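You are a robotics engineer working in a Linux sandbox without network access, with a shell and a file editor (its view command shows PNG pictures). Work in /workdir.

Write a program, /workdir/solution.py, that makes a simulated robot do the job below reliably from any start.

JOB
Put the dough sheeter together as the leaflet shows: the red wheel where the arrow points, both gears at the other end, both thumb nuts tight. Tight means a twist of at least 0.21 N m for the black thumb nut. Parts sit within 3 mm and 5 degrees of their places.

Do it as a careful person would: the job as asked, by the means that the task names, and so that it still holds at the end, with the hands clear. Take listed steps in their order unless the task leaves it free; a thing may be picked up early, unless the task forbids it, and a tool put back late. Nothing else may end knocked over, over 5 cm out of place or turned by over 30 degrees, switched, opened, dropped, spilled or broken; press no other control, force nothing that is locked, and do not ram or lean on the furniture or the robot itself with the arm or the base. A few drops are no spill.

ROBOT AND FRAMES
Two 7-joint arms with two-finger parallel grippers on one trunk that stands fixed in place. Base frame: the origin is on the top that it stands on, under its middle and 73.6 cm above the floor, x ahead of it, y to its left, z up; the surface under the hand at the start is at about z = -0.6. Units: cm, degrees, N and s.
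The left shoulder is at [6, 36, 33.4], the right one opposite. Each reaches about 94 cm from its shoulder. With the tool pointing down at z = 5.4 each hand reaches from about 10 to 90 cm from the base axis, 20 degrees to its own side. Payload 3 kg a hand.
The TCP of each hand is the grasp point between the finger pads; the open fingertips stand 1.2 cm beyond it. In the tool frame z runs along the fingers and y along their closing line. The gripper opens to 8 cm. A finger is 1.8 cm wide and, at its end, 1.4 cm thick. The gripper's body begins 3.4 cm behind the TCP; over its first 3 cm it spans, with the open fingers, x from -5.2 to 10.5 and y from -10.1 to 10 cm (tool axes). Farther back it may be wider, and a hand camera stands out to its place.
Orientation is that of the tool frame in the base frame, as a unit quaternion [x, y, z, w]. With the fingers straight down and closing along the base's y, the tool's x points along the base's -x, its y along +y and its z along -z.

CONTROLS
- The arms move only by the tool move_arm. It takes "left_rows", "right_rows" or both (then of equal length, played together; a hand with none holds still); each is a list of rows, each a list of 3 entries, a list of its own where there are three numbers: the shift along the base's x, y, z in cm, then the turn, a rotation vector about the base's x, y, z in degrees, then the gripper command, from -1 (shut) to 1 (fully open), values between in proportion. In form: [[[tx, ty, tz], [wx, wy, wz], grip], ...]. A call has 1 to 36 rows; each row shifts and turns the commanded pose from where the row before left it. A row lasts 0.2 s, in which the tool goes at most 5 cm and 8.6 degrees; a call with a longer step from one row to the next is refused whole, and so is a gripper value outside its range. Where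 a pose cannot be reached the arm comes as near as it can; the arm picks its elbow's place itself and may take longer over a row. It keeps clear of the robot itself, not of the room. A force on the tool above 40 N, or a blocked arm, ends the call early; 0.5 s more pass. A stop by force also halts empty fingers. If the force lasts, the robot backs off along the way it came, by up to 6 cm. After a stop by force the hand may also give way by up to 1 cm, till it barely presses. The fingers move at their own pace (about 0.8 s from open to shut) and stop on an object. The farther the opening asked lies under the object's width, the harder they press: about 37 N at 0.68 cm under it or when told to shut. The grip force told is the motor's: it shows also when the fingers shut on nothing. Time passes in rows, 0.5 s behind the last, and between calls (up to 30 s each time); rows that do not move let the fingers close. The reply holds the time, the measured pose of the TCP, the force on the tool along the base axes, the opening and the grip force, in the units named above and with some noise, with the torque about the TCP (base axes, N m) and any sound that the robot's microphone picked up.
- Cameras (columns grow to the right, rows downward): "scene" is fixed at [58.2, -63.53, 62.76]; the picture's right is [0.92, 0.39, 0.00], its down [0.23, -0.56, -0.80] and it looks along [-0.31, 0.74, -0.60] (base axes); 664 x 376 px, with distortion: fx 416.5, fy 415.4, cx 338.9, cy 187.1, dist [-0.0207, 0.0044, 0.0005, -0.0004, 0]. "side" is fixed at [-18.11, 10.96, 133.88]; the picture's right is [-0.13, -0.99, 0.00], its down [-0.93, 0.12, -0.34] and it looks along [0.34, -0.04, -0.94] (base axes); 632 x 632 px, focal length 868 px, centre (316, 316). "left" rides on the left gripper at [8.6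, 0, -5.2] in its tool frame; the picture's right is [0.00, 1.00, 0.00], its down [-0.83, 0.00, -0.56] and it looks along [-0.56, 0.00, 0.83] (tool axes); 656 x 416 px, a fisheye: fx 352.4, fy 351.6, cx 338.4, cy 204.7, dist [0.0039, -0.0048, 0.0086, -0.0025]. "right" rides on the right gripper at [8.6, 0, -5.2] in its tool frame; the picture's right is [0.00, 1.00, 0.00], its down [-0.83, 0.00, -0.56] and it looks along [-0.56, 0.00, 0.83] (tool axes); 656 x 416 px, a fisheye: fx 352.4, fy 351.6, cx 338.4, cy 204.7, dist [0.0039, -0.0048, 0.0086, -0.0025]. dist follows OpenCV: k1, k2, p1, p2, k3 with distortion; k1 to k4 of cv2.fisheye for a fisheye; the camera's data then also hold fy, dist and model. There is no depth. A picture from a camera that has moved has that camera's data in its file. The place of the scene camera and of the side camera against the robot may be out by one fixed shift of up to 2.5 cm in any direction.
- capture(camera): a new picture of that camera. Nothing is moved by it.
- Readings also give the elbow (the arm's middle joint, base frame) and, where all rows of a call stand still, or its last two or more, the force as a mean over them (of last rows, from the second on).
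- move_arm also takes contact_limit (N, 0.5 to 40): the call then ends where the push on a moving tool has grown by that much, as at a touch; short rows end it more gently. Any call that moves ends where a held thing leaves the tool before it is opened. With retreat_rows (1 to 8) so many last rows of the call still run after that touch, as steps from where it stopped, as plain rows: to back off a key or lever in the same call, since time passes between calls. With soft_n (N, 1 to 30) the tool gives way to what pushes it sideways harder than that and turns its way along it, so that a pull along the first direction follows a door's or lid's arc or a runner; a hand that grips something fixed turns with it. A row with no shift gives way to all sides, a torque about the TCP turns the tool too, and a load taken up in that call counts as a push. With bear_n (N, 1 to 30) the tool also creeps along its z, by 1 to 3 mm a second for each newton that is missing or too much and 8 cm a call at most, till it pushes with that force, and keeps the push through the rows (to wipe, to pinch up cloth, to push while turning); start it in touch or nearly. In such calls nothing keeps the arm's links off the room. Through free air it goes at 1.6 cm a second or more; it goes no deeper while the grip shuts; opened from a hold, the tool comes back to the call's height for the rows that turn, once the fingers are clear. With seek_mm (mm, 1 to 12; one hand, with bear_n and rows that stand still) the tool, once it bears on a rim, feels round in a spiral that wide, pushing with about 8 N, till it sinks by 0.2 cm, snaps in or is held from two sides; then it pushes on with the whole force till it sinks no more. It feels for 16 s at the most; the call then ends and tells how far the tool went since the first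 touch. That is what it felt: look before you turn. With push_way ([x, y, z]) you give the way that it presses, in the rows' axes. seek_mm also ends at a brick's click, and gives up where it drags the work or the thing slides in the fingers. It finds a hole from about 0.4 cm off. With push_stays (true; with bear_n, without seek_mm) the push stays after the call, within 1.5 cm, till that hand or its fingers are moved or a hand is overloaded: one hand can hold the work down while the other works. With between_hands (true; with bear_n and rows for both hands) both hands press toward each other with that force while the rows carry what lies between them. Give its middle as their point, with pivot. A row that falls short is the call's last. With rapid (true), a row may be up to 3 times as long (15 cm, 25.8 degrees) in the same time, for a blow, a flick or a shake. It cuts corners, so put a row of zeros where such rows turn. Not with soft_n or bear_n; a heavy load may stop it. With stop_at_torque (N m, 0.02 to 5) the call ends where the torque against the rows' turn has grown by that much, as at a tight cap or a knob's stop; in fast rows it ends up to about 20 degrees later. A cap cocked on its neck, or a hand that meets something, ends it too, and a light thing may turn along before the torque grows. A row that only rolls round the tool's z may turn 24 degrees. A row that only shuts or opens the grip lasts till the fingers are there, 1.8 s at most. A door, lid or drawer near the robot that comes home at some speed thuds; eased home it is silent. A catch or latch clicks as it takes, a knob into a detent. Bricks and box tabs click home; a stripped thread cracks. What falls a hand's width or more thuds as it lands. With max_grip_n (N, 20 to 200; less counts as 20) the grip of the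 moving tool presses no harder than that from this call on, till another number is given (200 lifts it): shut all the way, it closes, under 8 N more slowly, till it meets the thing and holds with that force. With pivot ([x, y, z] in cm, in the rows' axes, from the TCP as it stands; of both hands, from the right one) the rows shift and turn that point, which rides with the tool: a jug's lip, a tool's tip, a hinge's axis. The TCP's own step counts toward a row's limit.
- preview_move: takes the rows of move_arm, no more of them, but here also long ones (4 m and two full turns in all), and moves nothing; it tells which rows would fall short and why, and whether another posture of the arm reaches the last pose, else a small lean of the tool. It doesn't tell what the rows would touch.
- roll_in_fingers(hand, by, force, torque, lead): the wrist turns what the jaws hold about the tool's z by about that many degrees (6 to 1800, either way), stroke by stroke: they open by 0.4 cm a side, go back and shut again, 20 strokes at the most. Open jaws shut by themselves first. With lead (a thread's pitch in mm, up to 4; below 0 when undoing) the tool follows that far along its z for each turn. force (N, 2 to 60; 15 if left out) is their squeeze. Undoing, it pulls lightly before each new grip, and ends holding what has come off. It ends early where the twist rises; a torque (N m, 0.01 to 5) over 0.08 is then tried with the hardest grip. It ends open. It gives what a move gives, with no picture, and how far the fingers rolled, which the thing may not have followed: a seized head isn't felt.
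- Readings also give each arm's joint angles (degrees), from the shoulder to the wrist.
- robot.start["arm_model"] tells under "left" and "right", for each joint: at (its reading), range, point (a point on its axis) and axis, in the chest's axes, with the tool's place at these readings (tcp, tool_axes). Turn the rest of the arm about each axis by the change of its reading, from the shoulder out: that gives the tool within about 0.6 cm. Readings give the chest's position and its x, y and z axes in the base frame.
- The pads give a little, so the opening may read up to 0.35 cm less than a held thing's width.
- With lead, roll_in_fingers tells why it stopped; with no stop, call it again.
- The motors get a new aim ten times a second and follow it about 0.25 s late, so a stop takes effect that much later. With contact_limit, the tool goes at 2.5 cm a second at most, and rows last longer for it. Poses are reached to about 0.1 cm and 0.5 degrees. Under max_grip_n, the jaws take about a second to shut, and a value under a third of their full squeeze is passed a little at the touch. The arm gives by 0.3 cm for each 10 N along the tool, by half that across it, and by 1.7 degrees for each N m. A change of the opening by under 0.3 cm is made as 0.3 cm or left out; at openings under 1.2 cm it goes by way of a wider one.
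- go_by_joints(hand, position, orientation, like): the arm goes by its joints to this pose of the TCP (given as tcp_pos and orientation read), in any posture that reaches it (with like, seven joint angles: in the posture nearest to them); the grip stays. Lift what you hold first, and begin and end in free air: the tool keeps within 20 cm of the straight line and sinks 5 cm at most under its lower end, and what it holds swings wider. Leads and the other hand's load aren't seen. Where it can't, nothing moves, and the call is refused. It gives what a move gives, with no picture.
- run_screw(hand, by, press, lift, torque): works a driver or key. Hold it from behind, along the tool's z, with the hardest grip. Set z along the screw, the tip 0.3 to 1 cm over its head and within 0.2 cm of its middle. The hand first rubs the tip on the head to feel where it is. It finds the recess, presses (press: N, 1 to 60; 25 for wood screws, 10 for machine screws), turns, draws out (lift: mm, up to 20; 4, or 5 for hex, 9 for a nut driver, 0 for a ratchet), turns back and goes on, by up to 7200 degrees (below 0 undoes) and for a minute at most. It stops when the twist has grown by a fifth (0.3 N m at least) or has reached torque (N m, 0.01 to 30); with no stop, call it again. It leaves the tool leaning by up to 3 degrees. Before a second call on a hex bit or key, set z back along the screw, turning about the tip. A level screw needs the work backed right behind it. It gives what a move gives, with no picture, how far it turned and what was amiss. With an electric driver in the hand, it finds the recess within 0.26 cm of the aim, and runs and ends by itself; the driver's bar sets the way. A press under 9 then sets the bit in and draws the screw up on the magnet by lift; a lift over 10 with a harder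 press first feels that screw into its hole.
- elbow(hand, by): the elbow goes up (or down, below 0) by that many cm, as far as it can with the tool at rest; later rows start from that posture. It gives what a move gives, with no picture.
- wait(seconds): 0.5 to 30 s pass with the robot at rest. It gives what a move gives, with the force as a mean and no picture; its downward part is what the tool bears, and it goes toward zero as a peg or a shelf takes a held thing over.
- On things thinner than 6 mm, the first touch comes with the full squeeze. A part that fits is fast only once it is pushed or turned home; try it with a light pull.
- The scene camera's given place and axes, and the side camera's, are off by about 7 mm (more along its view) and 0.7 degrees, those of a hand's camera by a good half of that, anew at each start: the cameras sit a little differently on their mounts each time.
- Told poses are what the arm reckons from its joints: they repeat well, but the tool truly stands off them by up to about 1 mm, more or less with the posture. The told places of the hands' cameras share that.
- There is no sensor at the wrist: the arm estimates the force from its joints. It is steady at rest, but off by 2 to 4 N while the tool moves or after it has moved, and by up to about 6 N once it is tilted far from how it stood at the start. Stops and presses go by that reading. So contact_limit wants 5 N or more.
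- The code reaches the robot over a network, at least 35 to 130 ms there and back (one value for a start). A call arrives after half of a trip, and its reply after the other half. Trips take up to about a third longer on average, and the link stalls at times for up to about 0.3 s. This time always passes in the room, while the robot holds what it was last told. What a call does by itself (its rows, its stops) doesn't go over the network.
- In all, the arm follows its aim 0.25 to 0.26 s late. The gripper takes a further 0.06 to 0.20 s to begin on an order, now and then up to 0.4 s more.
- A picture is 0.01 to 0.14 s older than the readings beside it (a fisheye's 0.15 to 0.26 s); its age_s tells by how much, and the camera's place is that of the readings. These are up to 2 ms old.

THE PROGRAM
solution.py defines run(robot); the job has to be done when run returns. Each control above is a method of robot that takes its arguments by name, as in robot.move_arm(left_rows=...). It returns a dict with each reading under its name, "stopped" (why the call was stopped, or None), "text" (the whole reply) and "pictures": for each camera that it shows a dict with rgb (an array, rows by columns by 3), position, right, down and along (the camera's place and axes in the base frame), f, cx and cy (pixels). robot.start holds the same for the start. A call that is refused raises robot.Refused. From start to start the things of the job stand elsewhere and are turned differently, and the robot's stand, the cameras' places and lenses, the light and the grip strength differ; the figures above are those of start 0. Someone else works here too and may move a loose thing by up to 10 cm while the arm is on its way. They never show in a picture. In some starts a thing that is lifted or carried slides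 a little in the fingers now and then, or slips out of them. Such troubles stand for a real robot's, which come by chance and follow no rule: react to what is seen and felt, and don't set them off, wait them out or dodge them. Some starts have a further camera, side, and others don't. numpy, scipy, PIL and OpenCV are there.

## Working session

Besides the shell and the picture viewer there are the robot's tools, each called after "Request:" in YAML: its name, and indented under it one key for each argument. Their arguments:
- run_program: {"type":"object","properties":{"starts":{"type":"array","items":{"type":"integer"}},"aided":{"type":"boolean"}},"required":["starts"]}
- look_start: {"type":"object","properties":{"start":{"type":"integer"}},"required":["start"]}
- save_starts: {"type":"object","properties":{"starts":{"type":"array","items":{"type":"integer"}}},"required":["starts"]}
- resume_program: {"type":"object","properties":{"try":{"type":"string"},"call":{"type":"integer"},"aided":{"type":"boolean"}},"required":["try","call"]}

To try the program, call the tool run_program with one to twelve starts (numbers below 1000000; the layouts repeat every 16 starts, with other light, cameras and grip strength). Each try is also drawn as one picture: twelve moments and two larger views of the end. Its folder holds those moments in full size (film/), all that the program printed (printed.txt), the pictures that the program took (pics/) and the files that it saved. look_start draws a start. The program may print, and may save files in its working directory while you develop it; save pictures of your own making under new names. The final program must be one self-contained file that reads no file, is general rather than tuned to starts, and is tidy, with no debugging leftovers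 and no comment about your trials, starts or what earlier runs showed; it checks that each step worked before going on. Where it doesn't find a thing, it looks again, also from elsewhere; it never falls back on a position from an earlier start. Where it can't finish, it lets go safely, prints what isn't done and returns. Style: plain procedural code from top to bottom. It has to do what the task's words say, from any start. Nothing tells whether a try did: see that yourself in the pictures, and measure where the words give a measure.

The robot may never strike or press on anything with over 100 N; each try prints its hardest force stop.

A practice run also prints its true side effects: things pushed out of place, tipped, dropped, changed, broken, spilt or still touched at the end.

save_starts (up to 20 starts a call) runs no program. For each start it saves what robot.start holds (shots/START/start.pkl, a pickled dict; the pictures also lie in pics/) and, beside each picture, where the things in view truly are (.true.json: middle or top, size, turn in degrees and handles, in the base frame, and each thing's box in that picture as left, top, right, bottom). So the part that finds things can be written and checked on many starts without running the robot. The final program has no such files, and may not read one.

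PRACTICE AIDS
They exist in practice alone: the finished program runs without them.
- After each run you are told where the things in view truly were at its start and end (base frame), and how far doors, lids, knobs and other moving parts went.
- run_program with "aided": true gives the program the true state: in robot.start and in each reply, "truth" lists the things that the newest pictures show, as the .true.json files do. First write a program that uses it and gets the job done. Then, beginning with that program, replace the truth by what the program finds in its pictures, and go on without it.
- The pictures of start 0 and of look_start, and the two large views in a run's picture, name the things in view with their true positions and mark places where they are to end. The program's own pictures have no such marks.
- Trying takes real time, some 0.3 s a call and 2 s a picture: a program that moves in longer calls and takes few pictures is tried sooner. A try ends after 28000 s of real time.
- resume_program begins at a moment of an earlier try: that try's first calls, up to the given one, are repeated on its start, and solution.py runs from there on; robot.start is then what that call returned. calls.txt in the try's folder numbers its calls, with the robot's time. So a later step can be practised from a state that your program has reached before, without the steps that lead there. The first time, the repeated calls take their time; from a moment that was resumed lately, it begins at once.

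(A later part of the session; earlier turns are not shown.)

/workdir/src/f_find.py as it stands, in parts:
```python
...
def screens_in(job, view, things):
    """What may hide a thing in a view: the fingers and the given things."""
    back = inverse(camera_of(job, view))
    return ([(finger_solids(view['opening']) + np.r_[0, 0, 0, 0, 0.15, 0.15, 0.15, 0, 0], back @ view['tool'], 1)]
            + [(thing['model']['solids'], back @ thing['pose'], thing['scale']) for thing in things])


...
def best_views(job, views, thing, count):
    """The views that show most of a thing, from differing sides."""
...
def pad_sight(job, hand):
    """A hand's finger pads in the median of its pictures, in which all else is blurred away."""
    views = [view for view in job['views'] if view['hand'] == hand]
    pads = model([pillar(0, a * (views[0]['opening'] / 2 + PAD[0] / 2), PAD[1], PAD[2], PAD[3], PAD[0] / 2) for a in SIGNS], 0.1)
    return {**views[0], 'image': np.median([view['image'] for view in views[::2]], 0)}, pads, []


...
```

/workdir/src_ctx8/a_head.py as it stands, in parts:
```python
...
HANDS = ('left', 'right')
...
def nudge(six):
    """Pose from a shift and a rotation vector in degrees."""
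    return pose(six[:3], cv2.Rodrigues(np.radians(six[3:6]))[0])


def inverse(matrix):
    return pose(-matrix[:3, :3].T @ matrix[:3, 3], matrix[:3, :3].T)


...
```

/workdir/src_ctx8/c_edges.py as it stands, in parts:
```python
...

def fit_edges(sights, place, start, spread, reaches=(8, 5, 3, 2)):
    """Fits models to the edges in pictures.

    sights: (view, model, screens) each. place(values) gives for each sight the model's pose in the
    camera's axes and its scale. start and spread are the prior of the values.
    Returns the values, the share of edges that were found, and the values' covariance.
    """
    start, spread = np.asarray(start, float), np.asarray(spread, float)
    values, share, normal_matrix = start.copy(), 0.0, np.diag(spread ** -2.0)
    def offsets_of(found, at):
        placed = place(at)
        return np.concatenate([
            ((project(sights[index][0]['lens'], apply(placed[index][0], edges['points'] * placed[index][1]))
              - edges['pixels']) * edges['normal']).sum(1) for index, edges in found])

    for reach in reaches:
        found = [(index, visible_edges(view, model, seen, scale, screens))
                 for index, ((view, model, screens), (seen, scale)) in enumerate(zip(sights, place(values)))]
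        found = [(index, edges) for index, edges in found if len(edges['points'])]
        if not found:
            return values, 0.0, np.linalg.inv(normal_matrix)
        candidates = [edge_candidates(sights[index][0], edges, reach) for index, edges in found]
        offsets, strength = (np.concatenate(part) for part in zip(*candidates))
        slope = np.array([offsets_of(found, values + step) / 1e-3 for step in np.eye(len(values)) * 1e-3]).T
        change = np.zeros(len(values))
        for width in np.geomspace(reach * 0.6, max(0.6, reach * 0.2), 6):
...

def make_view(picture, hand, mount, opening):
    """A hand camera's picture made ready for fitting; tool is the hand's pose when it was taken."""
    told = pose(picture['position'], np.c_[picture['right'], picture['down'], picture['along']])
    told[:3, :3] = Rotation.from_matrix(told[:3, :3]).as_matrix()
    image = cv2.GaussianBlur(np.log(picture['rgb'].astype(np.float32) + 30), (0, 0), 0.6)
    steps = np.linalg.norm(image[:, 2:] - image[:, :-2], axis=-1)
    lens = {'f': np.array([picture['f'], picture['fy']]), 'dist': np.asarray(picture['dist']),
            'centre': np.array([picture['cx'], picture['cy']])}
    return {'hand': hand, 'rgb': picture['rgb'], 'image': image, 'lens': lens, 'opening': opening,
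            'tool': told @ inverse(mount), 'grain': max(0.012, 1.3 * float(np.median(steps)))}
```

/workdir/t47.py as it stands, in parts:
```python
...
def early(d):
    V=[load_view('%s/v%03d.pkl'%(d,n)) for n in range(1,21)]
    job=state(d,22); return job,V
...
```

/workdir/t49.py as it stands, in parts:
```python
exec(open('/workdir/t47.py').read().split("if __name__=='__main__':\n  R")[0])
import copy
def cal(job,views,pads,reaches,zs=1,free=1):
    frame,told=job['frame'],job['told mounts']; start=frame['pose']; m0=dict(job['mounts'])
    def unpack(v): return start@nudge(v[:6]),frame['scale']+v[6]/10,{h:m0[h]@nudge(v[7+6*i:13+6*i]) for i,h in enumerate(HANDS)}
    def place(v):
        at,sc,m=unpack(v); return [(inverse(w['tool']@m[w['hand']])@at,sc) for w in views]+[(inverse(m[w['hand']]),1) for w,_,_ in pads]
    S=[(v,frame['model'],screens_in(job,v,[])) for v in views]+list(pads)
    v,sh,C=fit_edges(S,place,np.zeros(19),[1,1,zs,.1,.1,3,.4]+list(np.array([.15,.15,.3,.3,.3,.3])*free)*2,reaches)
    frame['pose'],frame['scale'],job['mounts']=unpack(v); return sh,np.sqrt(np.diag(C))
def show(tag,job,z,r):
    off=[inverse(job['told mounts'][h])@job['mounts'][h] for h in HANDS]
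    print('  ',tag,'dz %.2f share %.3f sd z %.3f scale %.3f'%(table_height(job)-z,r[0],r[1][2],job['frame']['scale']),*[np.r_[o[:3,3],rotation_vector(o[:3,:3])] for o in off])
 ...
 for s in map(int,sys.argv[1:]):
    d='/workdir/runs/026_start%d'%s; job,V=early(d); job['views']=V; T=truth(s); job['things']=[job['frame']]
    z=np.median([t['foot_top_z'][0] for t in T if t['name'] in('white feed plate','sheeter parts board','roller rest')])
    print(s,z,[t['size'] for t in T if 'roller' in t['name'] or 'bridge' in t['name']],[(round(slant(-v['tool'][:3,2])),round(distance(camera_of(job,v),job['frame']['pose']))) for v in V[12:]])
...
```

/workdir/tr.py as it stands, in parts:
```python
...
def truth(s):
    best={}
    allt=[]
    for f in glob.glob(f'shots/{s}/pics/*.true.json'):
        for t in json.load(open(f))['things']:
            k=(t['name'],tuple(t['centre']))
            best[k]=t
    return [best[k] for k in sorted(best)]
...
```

```bash
cd /workdir && export OMP_NUM_THREADS=1 && cat > t50.py <<'E'
exec(open('/workdir/t49.py').read().split("if __name__=='__main__':\n for s")[0])
import inspect as _i
src=open('/workdir/src/c_edges.py').read(); src=src[src.index('def fit_edges'):src.index('def make_view')]
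exec(src.replace("for index, ((view, model, screens), (seen, scale)) in enumerate(zip(sights, place(values)))]","for index, ((view, model, screens), (seen, scale)) in enumerate(zip(sights, place(values)))]"))
def cal2(job,views,pads,reaches,zs=1,free=3,lens=(1,1,1,1),per=0):
    frame,told=job['frame'],job['told mounts']; start=frame['pose']; m0=dict(job['mounts']); L0={h:dict(job['lens'][h]) for h in HANDS}
    def unpack(v):
        for i,h in enumerate(HANDS):
            q=v[19+4*i:23+4*i]; job['lens'][h].update(f=L0[h]['f']*(1+q[0]/100),centre=L0[h]['centre']+q[1:3],dist=L0[h]['dist']+[q[3]/100,0,0,0])
        return start@nudge(v[:6]),frame['scale']+v[6]/10,{h:m0[h]@nudge(v[7+6*i:13+6*i]) for i,h in enumerate(HANDS)}
    def place(v):
        at,sc,m=unpack(v); return [(inverse(w['tool']@m[w['hand']])@at,sc) for w in views]+[(inverse(m[w['hand']]),1) for w,_,_ in pads]
    S=[(v,frame['model'],screens_in(job,v,[])) for v in views]+list(pads)
    v,sh,C=fit_edges(S,place,np.zeros(27),[1,1,zs,.1,.1,3,.4]+list(np.array([.15,.15,.3,.3,.3,.3])*free)*2+list(np.array([2,4,4,1])*lens+1e-6)*2,reaches)
    frame['pose'],frame['scale'],job['mounts']=unpack(v); return sh,np.sqrt(np.diag(C))
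def prep(d):
    s=int(d.split('start')[-1]); job,V=early(d); job['views']=V; T=truth(s); job['things']=[job['frame']]
    z=np.median([t['foot_top_z'][0] for t in T if t['name'] in('white feed plate','sheeter parts board','roller rest')])
    job['lens']={v['hand']:v['lens'] for v in V}; job['L0']=copy.deepcopy(job['lens'])
    for v in V: v['lens']=job['lens'][v['hand']]
    return job,V,z
def lensoff(job): return [np.r_[100*(job['lens'][h]['f'][0]/job['L0'][h]['f'][0]-1),job['lens'][h]['centre']-job['L0'][h]['centre'],100*(job['lens'][h]['dist']-job['L0'][h]['dist'])[0]] for h in HANDS]
if __name__=='__main__':
 for s in map(int,sys.argv[1:]):
    job,V,z=prep('/workdir/runs/026_start%d'%s); print(s)
    use=V[12:]+best_views(job,V[:12],job['frame'],12); P=[pad_sight(job,h) for h in HANDS]
    show('as is',job,z,cal(job,use,[],(4,2,2)))
    for lens in ((1,0,0,0),(1,1,1,0),(1,1,1,1)):
        show(str(lens),job,z,cal2(job,use,[],(5,3,2,2,2),lens=lens)); print('        ',*lensoff(job))
    cal(job,[],P,(16,12,8,5,3))
    show('pads',job,z,cal2(job,use,P,(8,5,3,2,2,2))); print('        ',*lensoff(job))
E
python3 t50.py 25 16 18 13 24
```

```text
25
   as is dz -0.19 share 0.554 sd z 0.009 scale 1.004 [-0.23 -0.27 -0.05 -0.54  0.53 -0.01] [ 0.07  0.12  0.3  -0.25  0.16  0.08]
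   (1, 0, 0, 0) dz -0.18 share 0.558 sd z 0.009 scale 1.004 [-0.26 -0.26  0.1  -0.53  0.6  -0.01] [ 0.06  0.15  0.13 -0.23  0.18  0.06]
         [-0.45 -0.   -0.   -0.  ] [ 0.47 -0.    0.    0.  ]
   (1, 1, 1, 0) dz -0.26 share 0.555 sd z 0.009 scale 1.004 [-0.29 -0.33  0.16 -0.23  0.16  0.03] [-0.01  0.02  0.12 -0.76 -0.56  0.19]
         [-0.44 -3.02 -2.08  0.  ] [ 0.56 -5.04  2.42  0.  ]
   (1, 1, 1, 1) dz -0.29 share 0.555 sd z 0.009 scale 1.005 [-0.3  -0.35  0.19 -0.18  0.09  0.02] [-0.02  0.03  0.33 -0.7  -0.75  0.2 ]
         [-0.52 -3.51 -2.44  0.12] [-0.33 -6.2   2.33  0.89]
   pads dz -0.17 share 0.551 sd z 0.008 scale 1.004 [-0.24 -0.23 -0.08 -0.34  0.26  0.04] [ 0.11  0.19  0.36 -0.47 -0.48  0.09]
         [ 0.09 -1.86 -0.94 -0.22] [-0.48 -3.52  1.88  0.72]
16
   as is dz 0.25 share 0.543 sd z 0.008 scale 1.002 [ 0.15 -0.58  0.08 -0.97  0.29 -0.35] [ 0.26  0.16 -0.03  0.13  0.22  0.12]
   (1, 0, 0, 0) dz 0.24 share 0.544 sd z 0.008 scale 1.003 [ 0.15 -0.59  0.04 -0.97  0.28 -0.36] [ 0.25  0.16 -0.1   0.12  0.24  0.12]
         [ 0.11 -0.   -0.   -0.  ] [ 0.18 -0.   -0.   -0.  ]
   (1, 1, 1, 0) dz 0.21 share 0.552 sd z 0.009 scale 1.003 [ 0.11 -0.63  0.04 -0.44 -0.32 -0.24] [ 0.26  0.13 -0.06  0.53 -0.09  0.06]
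         [ 0.12 -4.08 -3.45 -0.  ] [ 0.07 -1.86 -2.65 -0.  ]
   (1, 1, 1, 1) dz 0.22 share 0.554 sd z 0.009 scale 1.003 [ 0.1  -0.63 -0.09 -0.41 -0.28 -0.23] [ 0.26  0.12 -0.08  0.52 -0.11  0.06]
         [ 0.63 -4.01 -3.65 -0.43] [ 0.16 -1.94 -2.66 -0.09]
   pads dz 0.17 share 0.535 sd z 0.007 scale 1.001 [ 0.16 -0.68  0.56 -0.32 -0.22 -0.24] [ 0.25 -0.01  0.39  0.62 -0.27  0.04]
         [-1.02 -3.05 -4.39  0.31] [-1.   -2.92 -4.25  0.38]
18
   as is dz -0.07 share 0.576 sd z 0.008 scale 0.988 [-0.29 -0.24  0.07 -0.87 -0.24  0.03] [ 0.35 -0.18 -0.48 -0.07 -0.17  0.2 ]
   (1, 0, 0, 0) dz -0.08 share 0.577 sd z 0.009 scale 0.989 [-0.3  -0.25  0.03 -0.87 -0.22  0.02] [ 0.33 -0.17 -0.67 -0.06 -0.14  0.21]
         [ 0.06 -0.   -0.   -0.  ] [ 0.5 -0.  -0.   0. ]
   (1, 1, 1, 0) dz -0.12 share 0.581 sd z 0.010 scale 0.990 [-0.33 -0.28  0.04 -0.35 -0.54  0.13] [ 0.33 -0.21 -0.64  0.13 -0.58  0.2 ]
         [ 0.04 -2.24 -3.3  -0.  ] [ 0.45 -2.69 -1.37  0.  ]
   (1, 1, 1, 1) dz -0.12 share 0.582 sd z 0.010 scale 0.990 [-0.34 -0.29 -0.09 -0.37 -0.48  0.13] [ 0.32 -0.21 -0.61  0.15 -0.56  0.19]
         [ 0.55 -2.03 -3.29 -0.46] [ 0.28 -2.66 -1.49  0.22]
   pads dz -0.07 share 0.571 sd z 0.007 scale 0.987 [-0.33 -0.21  0.23 -0.28 -0.42  0.14] [ 0.28 -0.18 -0.31  0.07 -0.53  0.2 ]
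         [-0.37 -1.55 -3.19 -0.05] [-0.55 -2.94 -0.83  0.57]
13
   as is dz 0.03 share 0.508 sd z 0.009 scale 0.921 [ 0.53 -0.37  0.   -0.34 -0.18 -0.05] [ 0.08 -0.04  0.57 -0.01  0.11 -0.14]
   (1, 0, 0, 0) dz 0.04 share 0.507 sd z 0.010 scale 0.920 [ 0.51 -0.38  0.08 -0.34 -0.16 -0.05] [ 0.07 -0.04  0.58 -0.01  0.12 -0.14]
         [-0.21 -0.   -0.   -0.  ] [-0.01  0.    0.   -0.  ]
   (1, 1, 1, 0) dz 0.03 share 0.515 sd z 0.010 scale 0.921 [ 0.51 -0.4   0.11  0.44 -0.83  0.11] [ 0.06 -0.01  0.5  -0.85  0.49  0.06]
         [-0.25 -4.18 -4.96 -0.  ] [ 0.26  2.05  5.52 -0.  ]
   (1, 1, 1, 1) dz 0.04 share 0.516 sd z 0.011 scale 0.920 [ 0.5  -0.38  0.02  0.47 -0.83  0.11] [ 0.06 -0.    0.46 -0.94  0.47  0.07]
         [ 0.06 -4.27 -4.99 -0.26] [ 0.45  1.9   6.05 -0.19]
   pads dz 0.09 share 0.506 sd z 0.008 scale 0.919 [ 0.35 -0.35  0.14  0.73 -0.6   0.19] [-0.05  0.05  0.65 -1.02  0.67  0.11]
         [-0.34 -4.34 -6.46 -0.4 ] [-0.29  1.9   6.91  0.58]
24
   as is dz 0.08 share 0.527 sd z 0.009 scale 1.021 [-0.27 -0.21 -0.49 -0.3   0.52 -0.44] [ 0.24 -0.06  1.58 -0.01  0.06  0.01]
   (1, 0, 0, 0) dz 0.08 share 0.528 sd z 0.010 scale 1.021 [-0.28 -0.2  -0.45 -0.29  0.54 -0.44] [ 0.2  -0.06  1.43 -0.02  0.13  0.  ]
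         [-0.12 -0.   -0.   -0.  ] [ 0.42 -0.   -0.   -0.  ]
   (1, 1, 1, 0) dz 0.06 share 0.535 sd z 0.010 scale 1.021 [-0.29 -0.22 -0.46  0.05 -0.13 -0.37] [ 0.21 -0.08  1.48  0.15 -0.51 -0.03]
         [-0.05 -4.22 -2.19 -0.  ] [ 0.27 -3.77 -1.11 -0.  ]
   (1, 1, 1, 1) dz 0.07 share 0.535 sd z 0.010 scale 1.021 [-0.29 -0.22 -0.45  0.06 -0.17 -0.37] [ 0.21 -0.08  1.45  0.08 -0.59 -0.03]
         [-0.1  -4.42 -2.24  0.04] [ 0.41 -4.27 -0.8  -0.15]
   pads dz 0.02 share 0.526 sd z 0.008 scale 1.020 [-0.24 -0.26 -0.16  0.1  -0.14 -0.4 ] [ 0.3  -0.16  1.84  0.24 -0.81 -0.03]
         [-0.82 -3.83 -2.62  0.44] [-0.62 -4.46 -2.13  0.08]
```

```bash
cd /workdir && ls && wc -l src/*.py
```

```text
__pycache__
build.sh
cal0.pkl
dbg.py
dev.py
e1.py
e2.py
e3.py
ed.py
fake.py
frames.pkl
kin.py
lg.sh
lib0.py
mont.py
off.py
pics
pk.py
rooms.pkl
rs.py
runs
rv.py
shots
solution.py
src
src_ctx4
src_ctx5
src_ctx6
src_ctx7
src_ctx8
start0
sv.py
t1.py
t10.py
t11.py
t12.py
t13.py
t14.py
t15.py
t16.py
t17.py
t18.py
t19.py
t2.py
t20.py
t21.py
t22.py
t23.py
t24.py
t25.py
t26.py
t27.py
t28.py
t29.py
t3.py
t30.py
t31.py
t32.py
t33.py
t34.py
t35.py
t36.py
t37.py
t38.py
t39.py
t4.py
t40.py
t41.py
t42.py
t43.py
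t44.py
t45.py
t46.py
t47.py
t48.py
t49.py
t5.py
t50.py
t6.py
t7.py
t8.py
t9.py
t_survey.py
test_go.py
tr.py
v
x_clear.py
x_guard.py
x_guard2.py
x_nut.py
x_nut2.py
x_nut3.py
x_nut4.py
    79 src/a_head.py
   115 src/b_models.py
   218 src/c_edges.py
   102 src/d_arm.py
   328 src/e_motion.py
   235 src/f_find.py
   137 src/g_room.py
   115 src/h_parts.py
   445 src/i_a_grips.py
   186 src/i_sight.py
   383 src/j_work.py
   109 src/k_run.py
  2452 total
```

```bash
cd /workdir && cat src/a_head.py src/b_models.py src/c_edges.py
```

```text
"""Assembles the dough sheeter with two arms and their hand cameras.

Lengths are cm, angles degrees unless named otherwise. A pose is a 4 x 4 matrix.
"""
import cv2
import numpy as np
from scipy.spatial import cKDTree
from scipy.spatial.distance import cdist
from scipy.spatial.transform import Rotation

HANDS = ('left', 'right')
OTHER = {'left': 'right', 'right': 'left'}
X, Y, Z = np.eye(3)
DOWN = np.diag([-1.0, 1.0, -1.0])


# ---------------------------------------------------------------- poses

def turn(axis, degrees):
    """Rotation matrix about an axis."""
    axis = np.asarray(axis, float)
    return cv2.Rodrigues(axis / np.linalg.norm(axis) * np.radians(degrees))[0]


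def pose(place=(0, 0, 0), axes=None):
    matrix = np.eye(4)
    matrix[:3, 3] = place
    if axes is not None:
        matrix[:3, :3] = axes
    return matrix


def nudge(six):
    """Pose from a shift and a rotation vector in degrees."""
    return pose(six[:3], cv2.Rodrigues(np.radians(six[3:6]))[0])


def inverse(matrix):
    return pose(-matrix[:3, :3].T @ matrix[:3, 3], matrix[:3, :3].T)


def apply(matrix, points):
    return np.asarray(points, float) @ matrix[:3, :3].T + matrix[:3, 3]


def shifted(matrix, by):
    return pose(matrix[:3, 3] + by, matrix[:3, :3])


def rotation_vector(axes):
    return np.degrees(Rotation.from_matrix(axes).as_rotvec())


def angle_between(first, second):
    cosine = (np.trace(first[:3, :3].T @ second[:3, :3]) - 1) / 2
    return np.degrees(np.arccos(np.clip(cosine, -1, 1)))


def distance(first, second):
    return np.linalg.norm(first[:3, 3] - second[:3, 3])


def unit(vector):
    return vector / np.maximum(np.linalg.norm(vector, axis=-1, keepdims=True), 1e-9)


def heading(vector):
    return np.degrees(np.arctan2(vector[1], vector[0]))


def slant(vector):
    """How far a direction is from straight up."""
    return np.degrees(np.arccos(np.clip(vector[2], -1, 1)))


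def wrapped(degrees):
    return (degrees + 180) % 360 - 180


# ---------------------------------------------------------------- shapes
# A solid is a row: kind, middle, half sizes, and how much x and y taper upwards. The sheeter's parts are given at a nominal
# size; the one scale that they share is measured on the frame.

BOX, ROD_X, ROD_Z, HOLE = range(4)
SIGNS = (-1, 1)


def box(middle, half, taper=(0, 0)):
    return [BOX, *middle, *half, *taper]


def rod_x(start, end, radius, z=0.0):
    return [ROD_X, (start + end) / 2, 0, z, (end - start) / 2, radius, radius, 0, 0]


def rod_z(x, y, foot, top, radius, kind=ROD_Z):
    return [kind, x, y, (foot + top) / 2, radius, radius, (top - foot) / 2, 0, 0]


def pillar(x, y, foot, top, half_x, half_y, taper=(0, 0)):
    return box((x, y, (foot + top) / 2), (half_x, half_y, (top - foot) / 2), taper)


def bevelled(x, half, height, taper):
    """A box whose top and foot are drawn in over a height."""
    flat = half[2] - height
    return [pillar(x, 0, -flat, flat, *half[:2]), pillar(x, 0, flat, half[2], *half[:2], taper),
            pillar(x, 0, -half[2], -flat, *np.subtract(half[:2], taper), np.negative(taper))]


def model(solids, spacing):
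    return {'solids': np.array(solids, float), 'spacing': spacing}


def parts_board(half_length, half_width):
    return model([pillar(0, 0, 0, 1.0, half_length, half_width)]
                 + [pillar(a * 4.95, half_width - 4.8, 1.0, 1.85, 0.6, 3.1) for a in SIGNS], 0.4)


# The frame's x runs along the rollers towards the wheel, z = 0 is the table.
UPRIGHT_X, STUD_Y, PIN_X, PIN_Y = 7.27, 2.07, 3.53, 6.05
BASE_TOP, SLOT_FLOOR, PIN_POST_TOP, PIN_TOP, UPRIGHT_TOP, STUD_TOP = 0.78, 4.42, 6.76, 7.42, 13.02, 15.1
BRIDGE_THICKNESS = 0.78
CORNERS = [(a, b) for a in SIGNS for b in SIGNS]
ROLLER = [rod_x(-5.98, 5.98, 2.01), rod_x(-6.22, 6.22, 1.31), rod_x(-9.48, -8.64, 2.18)]
MODELS = {
    'frame': model(
        [pillar(0, 0, 0, BASE_TOP, 10.0, 8.5)]
        + [pillar(a * UPRIGHT_X, 0, BASE_TOP, SLOT_FLOOR, 0.79, 1.06) for a in SIGNS]
        + [rod_z(a * UPRIGHT_X, a * STUD_Y, UPRIGHT_TOP, STUD_TOP, 0.39) for a in SIGNS]
        + [pillar(a * UPRIGHT_X, b * 2.085, BASE_TOP, 12.7, 0.79, 1.025) for a, b in CORNERS]
        + [pillar(a * UPRIGHT_X, b * 2.085, 12.7, UPRIGHT_TOP, 0.79, 1.025, (0.18, 0.18)) for a, b in CORNERS]
        + [pillar(a * PIN_X, b * PIN_Y, BASE_TOP, PIN_POST_TOP, 0.84, 1.15) for a, b in CORNERS]
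        + [rod_z(a * PIN_X, b * PIN_Y, PIN_POST_TOP, PIN_TOP, 0.3) for a, b in CORNERS]
        + [rod_z(a * 8.55, b * 7.07, BASE_TOP, 0.92, 0.51) for a, b in CORNERS], 0.5),
    'wheel roller': model(ROLLER + [rod_x(-8.64, 8.68, 1.0), rod_x(8.68, 9.88, 3.43)], 0.3),
    'plain roller': model(ROLLER + [rod_x(-8.64, 8.06, 1.0)], 0.3),
    'block': model(bevelled(0, (0.85, 1.01, 1.1), 0.14, (0, 0.12))
                   + [solid for a in SIGNS for solid in bevelled(a * 0.995, (0.14, 1.4, 0.67), 0.16, (0.045, 0))], 0.25),
    'bridge': model([pillar(0, 0, 0, BRIDGE_THICKNESS, 8.52, 2.94), pillar(0, 0, BRIDGE_THICKNESS, 2.68, 3.36, 0.69)]
                    + [rod_z(a * UPRIGHT_X, a * STUD_Y, 0, BRIDGE_THICKNESS, 0.45, HOLE) for a in SIGNS], 0.3),
    'nut': model([rod_z(0, 0, -0.35, 0.72, 1.43), rod_z(0, 0, -0.75, -0.35, 0.9),
                  rod_z(0, 0, -0.75, 0.72, 0.39, HOLE)], 0.15),
    'plate': model([pillar(0, 0, 0, 0.58, 5.16, 2.83)] + [pillar(a * 5.415, 0, 0, 2.35, 0.255, 2.83) for a in SIGNS]
                   + [rod_z(a * PIN_X, 0, 0, 0.58, 0.42, HOLE) for a in SIGNS], 0.25),
    'rest': model([pillar(0, 0, 0, 1.0, 9.62, 8.01)] + [pillar(a * 7.3, b * 4.56, 1.0, 3.95, 0.58, 1.9) for a, b in CORNERS]
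                  + [pillar(a * 7.3, b * 4.56 + c * 1.5, 3.95, 5.15, 0.58, 0.4) for a, b in CORNERS for c in SIGNS], 0.4),
}
STANDS = ('frame', 'board', 'rest')
SHEET = model([box((0, 0, -0.1), (20.45, 15.3, 0.1))], 1.0)
LEAFLET = model([box((0, 0, -7), (20.9, 15.6, 7))], 0.8)
LEAFLET_LEAN = 57.5
WHEEL_SWEEP = np.array([rod_x(8.85, 9.7, 3.58), rod_x(9.9, 12.3, 3.2)])

# The hand in the tool's axes, and the robot's fixed parts in the base frame.
CAMERA_AXES = turn(Y, -34.23) @ turn(Z, 90)
NOMINAL_MOUNT = pose((8.55, 0, -5.1), CAMERA_AXES)
HAND_BODY = [
    (pose(), np.array([pillar(0, 0, -5.2, -3.4, 1.9, 10.05), pillar(0, 0, -7.4, -5.2, 2.55, 10.2),
                       pillar(0, 0, -10.8, -7.4, 3.15, 10.4), pillar(0, 0, -14.6, -10.8, 2.4, 10.2),
                       pillar(-4.1, 0, -8.6, -4.45, 1.1, 1.65), rod_z(0, 0, -19, -10.7, 4.5)])),
    (pose((9.1, 0, -6.45), CAMERA_AXES), np.array([box((0, 0, 0), (1.3, 1.3, 1.35))])),
    (pose((5.7, 0, -8.4), turn(Y, -29)), np.array([box((0, 0, 0), (3.6, 0.55, 0.6))]))]
ROBOT_FIXED = [
    (pose(), np.array([rod_z(0, 0, -1, 6, 5.1), pillar(-2.3, 0, 6, 11.5, 10.1, 2.8)]
                      + [pillar(3, a * 36, -1, 0, 13, 10) for a in SIGNS]
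                      + [pillar(-1.5, a * 36, 0, 9, 8.2, 9.4) for a in SIGNS]
                      + [rod_z(6, a * 36, 0, 14, 7.3) for a in SIGNS])),
    (pose((0.3, 0, 11), turn(Y, -11.5)), np.array([rod_z(0, 0, 0, 75, 2.0), pillar(1, 0, 70, 90, 8, 8)]))]
# The robot keeps its hands this far from the arms' feet.
KEEP_CLEAR = [(pose(), np.array([rod_z(6, a * 36, *zone) for a in SIGNS for zone in ((0, 4.5, 8.9), (4.5, 18, 10.25))]))]


def finger_solids(opening):
    return np.array([pillar(0, a * (opening / 2 + (inner + outer) / 2), back, tip, half, (outer - inner) / 2)
                     for a in SIGNS for back, tip, inner, outer, half in (
                         (-0.2, 1.2, 0, 1.42, 0.9), (-1.4, -0.2, 0, 1.95, 0.95), (-3.4, -1.4, 0.2, 2.6, 1.05))])


def surface_points(solids, spacing):
    """Points all over the solids' faces."""
    found = []
    for solid in solids[solids[:, 0] != HOLE]:
        lines = [np.linspace(-1, 1, int(np.ceil(2 * half / spacing)) + 1) for half in solid[4:7]]
        spots = np.stack(np.meshgrid(*lines, indexing='ij'), -1).reshape(-1, 3)
        spots = spots[np.abs(spots).max(1) == 1]
        if solid[0] != BOX:
            across = [1, 2] if solid[0] == ROD_X else [0, 1]
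            spots[:, across] = unit(spots[:, across]) * np.abs(spots[:, across]).max(1, keepdims=True)
        found.append(solid_points(solid[None], np.zeros(len(spots), int), spots))
    points = np.concatenate(found)
    return points[inside_distance(solids, points) > -0.02]


# ---------------------------------------------------------------- cameras and edge fitting

def project(lens, points):
    """Pixels of points given in the axes of a fisheye camera."""
    radius = np.maximum(np.hypot(points[..., 0], points[..., 1]), 1e-9)
    angle = np.arctan2(radius, points[..., 2])
    square = angle * angle
    k = lens['dist']
    spread = angle * (1 + square * (k[0] + square * (k[1] + square * (k[2] + square * k[3])))) / radius
    return points[..., :2] * spread[..., None] * lens['f'] + lens['centre']


def pixel_rays(lens, pixels):
    """Unit rays, in the camera's axes, through pixels."""
    flat = (np.asarray(pixels, float) - lens['centre']) / lens['f']
    spread = np.maximum(np.linalg.norm(flat, axis=-1), 1e-9)
    angle, k = spread, lens['dist']
    for _ in range(4):
        square = angle * angle
        angle = spread / (1 + square * (k[0] + square * (k[1] + square * (k[2] + square * k[3]))))
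    return np.concatenate([flat * (np.sin(angle) / spread)[..., None], np.cos(angle)[..., None]], -1)


def inside_distance(solids, points):
    """Signed distance from each point to the nearest of the solids."""
    solids = solids[solids[:, 0] != HOLE]
    offset = np.abs(points[:, None, :] - solids[:, 1:4])
    over = offset - solids[:, 4:7]
    over[..., :2] += np.minimum(solids[:, 7:9], 0)
    for kind, (first, second) in ((ROD_X, (1, 2)), (ROD_Z, (0, 1))):
        rods = solids[:, 0] == kind
        if rods.any():
            radial = np.hypot(offset[:, rods, first], offset[:, rods, second])
            over[:, rods, first] = radial - solids[rods, 4 + first]
            over[:, rods, second] = -1e3
    outside = np.sqrt((np.maximum(over, 0) ** 2).sum(-1))
    return (outside + np.minimum(over.max(-1), 0)).min(1)


def hidden(solids, eye, points, shrink=0.04):
    """Which points the solids hide from an eye, all in the solids' own axes."""
    solids = solids[solids[:, 0] != HOLE]
    start = eye - solids[:, 1:4]
    way = (points - eye)[:, None, :] + 1e-9
    half = solids[:, 4:7] - shrink
    half[:, :2] -= np.maximum(solids[:, 7:9], 0)
    first, second = (-half - start) / way, (half - start) / way
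    enter, leave = np.minimum(first, second).max(-1), np.maximum(first, second).min(-1)
    for kind, across in ((ROD_X, [1, 2]), (ROD_Z, [0, 1])):
        rods = solids[:, 0] == kind
        if rods.any():
            origin, direction = start[rods][:, across], way[:, :, across]
            a = (direction ** 2).sum(-1)
            b = (direction * origin).sum(-1)
            root = b * b - a * ((origin ** 2).sum(-1) - half[rods, across[0]] ** 2)
            reach = np.sqrt(np.maximum(root, 0))
            enter[:, rods] = np.maximum(enter[:, rods], (-b - reach) / a)
            leave[:, rods] = np.where(root > 0, np.minimum(leave[:, rods], (-b + reach) / a), -1)
    return ((enter < leave) & (enter < 1) & (leave > 0)).any(1)


def solid_points(solids, owner, spots):
    """Points given as shares of their solids' half sizes."""
    half = solids[owner, 4:7].copy()
    half[:, :2] -= solids[owner, 7:9] * (spots[:, 2:3] + 1) / 2
    return solids[owner, 1:4] + half * spots


def crease_spots(solids, spacing):
    """Samples of the sharp edges: owning solid, spot, and a second spot further along the edge."""
    rows = []
    for index, solid in enumerate(solids):
        if solid[0] == BOX:
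            for axis in range(3):
                count = max(2, int(round(2 * solid[4 + axis] / spacing)))
                for first in (-1, 1):
                    for second in (-1, 1):
                        for share in (np.arange(count) + 0.5) / count * 2 - 1:
                            spot = np.roll([share, first, second], axis)
                            rows.append([index, *spot, *(spot + 0.01 * np.eye(3)[axis])])
        else:
            axis = 0 if solid[0] == ROD_X else 2
            count = max(12, int(2 * np.pi * solid[5] / spacing))
            for end in (-1, 1):
                for angle in np.arange(count) * 2 * np.pi / count:
                    rows.append([index, *np.roll([end, np.cos(angle), np.sin(angle)], axis),
                                 *np.roll([end, np.cos(angle + 0.01), np.sin(angle + 0.01)], axis)])
    rows = np.array(rows)
    owner, spots, ahead = rows[:, 0].astype(int), rows[:, 1:4], rows[:, 4:7]
    points = solid_points(solids, owner, spots)
    along = unit(solid_points(solids, owner, ahead) - points)
    side = unit(np.cross(along, np.where(np.abs(along[:, 2:3]) > 0.9, X, Z) + 1e-6))
    side = np.where((solids[owner, :1] == ROD_X), X, side)
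    other = np.cross(along, side)
    filled = sum(inside_distance(solids, points + 0.03 * (a * side + b * other)) < 0
                 for a in (-1, 1) for b in (-1, 1))
    bevel = ((solids[owner, 7:9] != 0) & (np.abs(spots[:, :2]) == 1)).any(1)
    sharp = (filled % 2 == 1) | bevel | (solids[owner, 0] == HOLE)
    return owner[sharp], spots[sharp], ahead[sharp]


def outline_spots(model, eye):
    """The sharp edges plus the flanks of the round solids as an eye sees them."""
    solids = model['solids']
    if 'creases' not in model:
        model['creases'] = crease_spots(solids, model['spacing'])
    owner, spots, ahead = ([part] for part in model['creases'])
    for index in np.flatnonzero((solids[:, 0] == ROD_X) | (solids[:, 0] == ROD_Z)):
        axis = 0 if solids[index, 0] == ROD_X else 2
        _, a, b = np.roll(eye - solids[index, 1:4], -axis)
        count = int(round(2 * solids[index, 4 + axis] / model['spacing']))
        if count == 0 or np.hypot(a, b) <= solids[index, 5]:
            continue
        shares = (np.arange(count) + 0.5) / count * 2 - 1
        for sign in (-1, 1):
            angle = np.arctan2(b, a) + sign * np.arccos(solids[index, 5] / np.hypot(a, b))
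            flank = np.roll(np.c_[shares, np.tile([np.cos(angle), np.sin(angle)], (count, 1))], axis, 1)
            owner.append(np.full(count, index))
            spots.append(flank)
            ahead.append(flank + 0.01 * np.eye(3)[axis])
    return np.concatenate(owner), np.concatenate(spots), np.concatenate(ahead)


def visible_edges(view, model, seen, scale, screens):
    """Edge samples that show in a view; seen and the screens' poses are in the camera's axes."""
    solids = model['solids']
    eye = inverse(seen)[:3, 3] / scale
    owner, spots, ahead = outline_spots(model, eye)
    points = solid_points(solids, owner, spots)
    in_camera = apply(seen, points * scale)
    pixels = project(view['lens'], in_camera)
    step = project(view['lens'], apply(seen, solid_points(solids, owner, ahead) * scale)) - pixels
    height, width = view['image'].shape[:2]
    good = (in_camera[:, 2] > 1) & (pixels > 5).all(1) & (pixels < [width - 6, height - 6]).all(1)
    good[good] = ~hidden(solids, eye, points[good] + 0.03 * unit(eye - points[good]))
    good &= (solids[owner, 0] != HOLE) | (spots[:, 2] * (eye[2] - solids[owner, 3]) > 0)
    for screen, screen_seen, screen_scale in screens:
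        back = inverse(screen_seen)
        good[good] = ~hidden(screen, back[:3, 3] / screen_scale, apply(back, in_camera[good]) / screen_scale)
    along = unit(step[good])
    return {'points': points[good], 'pixels': pixels[good], 'normal': np.c_[-along[:, 1], along[:, 0]],
            'owner': owner[good], 'spots': spots[good]}


def sample(image, pixels):
    pixels = pixels.astype(np.float32)
    return cv2.remap(image, pixels[..., 0], pixels[..., 1], cv2.INTER_LINEAR, borderMode=cv2.BORDER_REPLICATE)


def edge_candidates(view, edges, reach):
    """For each sample the offsets along its normal of the strongest colour steps, with their strengths."""
    steps = np.arange(-reach - 1.5, reach + 1.6, 0.5)
    normal = edges['normal']
    along = np.c_[normal[:, 1], -normal[:, 0]]
    line = edges['pixels'][:, None] + steps[None, :, None] * normal[:, None]
    profile = sum(sample(view['image'], line + side * along[:, None]) for side in (-1.3, 0, 1.3)) / 3
    slope = np.linalg.norm(profile[:, 4:] - profile[:, :-4], axis=-1)
    before, here, after = slope[:, :-2], slope[:, 1:-1], slope[:, 2:]
    peaks = np.where((here >= before) & (here > after), here, 0)
    offsets = steps[3:-3] + 0.25 * (before - after) / np.minimum(before - 2 * here + after, -1e-6)
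    best = np.argsort(-peaks, 1)[:, :4]
    rows = np.arange(len(peaks))[:, None]
    strength = np.clip((peaks[rows, best] - view['grain']) / (peaks[rows, best] + 2 * view['grain']), 0, 1)
    return np.where(strength > 0, offsets[rows, best], 1e3), strength


def fit_edges(sights, place, start, spread, reaches=(8, 5, 3, 2)):
    """Fits models to the edges in pictures.

    sights: (view, model, screens) each. place(values) gives for each sight the model's pose in the
    camera's axes and its scale. start and spread are the prior of the values.
    Returns the values, the share of edges that were found, and the values' covariance.
    """
    start, spread = np.asarray(start, float), np.asarray(spread, float)
    values, share, normal_matrix = start.copy(), 0.0, np.diag(spread ** -2.0)

    def offsets_of(found, at):
        placed = place(at)
        return np.concatenate([
            ((project(sights[index][0]['lens'], apply(placed[index][0], edges['points'] * placed[index][1]))
              - edges['pixels']) * edges['normal']).sum(1) for index, edges in found])

    for reach in reaches:
        found = [(index, visible_edges(view, model, seen, scale, screens))
                 for index, ((view, model, screens), (seen, scale)) in enumerate(zip(sights, place(values)))]
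        found = [(index, edges) for index, edges in found if len(edges['points'])]
        if not found:
            return values, 0.0, np.linalg.inv(normal_matrix)
        candidates = [edge_candidates(sights[index][0], edges, reach) for index, edges in found]
        offsets, strength = (np.concatenate(part) for part in zip(*candidates))
        slope = np.array([offsets_of(found, values + step) / 1e-3 for step in np.eye(len(values)) * 1e-3]).T
        change = np.zeros(len(values))
        for width in np.geomspace(reach * 0.6, max(0.6, reach * 0.2), 6):
            miss = offsets - (slope @ change)[:, None]
            pull = strength * np.exp(-0.5 * (miss / width) ** 2)
            pull = pull / (pull.sum(1, keepdims=True) + 0.15) * strength / max(width, 1.0) ** 2
            weight = pull.sum(1)
            normal_matrix = slope.T @ (slope * weight[:, None]) + np.diag(spread ** -2.0)
            change += np.linalg.solve(normal_matrix,
                                      slope.T @ (pull * miss).sum(1) + (start - values - change) / spread ** 2)
        miss = offsets - (slope @ change)[:, None]
        share = float(np.mean((np.sqrt(strength) * np.exp(-0.5 * (miss / 0.8) ** 2)).max(1)))
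        values = values + change
    return values, share, np.linalg.inv(normal_matrix)


def make_view(picture, hand, mount, opening):
    """A hand camera's picture made ready for fitting; tool is the hand's pose when it was taken."""
    told = pose(picture['position'], np.c_[picture['right'], picture['down'], picture['along']])
    told[:3, :3] = Rotation.from_matrix(told[:3, :3]).as_matrix()
    image = cv2.GaussianBlur(np.log(picture['rgb'].astype(np.float32) + 30), (0, 0), 0.6)
    steps = np.linalg.norm(image[:, 2:] - image[:, :-2], axis=-1)
    lens = {'f': np.array([picture['f'], picture['fy']]), 'dist': np.asarray(picture['dist']),
            'centre': np.array([picture['cx'], picture['cy']])}
    return {'hand': hand, 'rgb': picture['rgb'], 'image': image, 'lens': lens, 'opening': opening,
            'tool': told @ inverse(mount), 'grain': max(0.012, 1.3 * float(np.median(steps)))}
```

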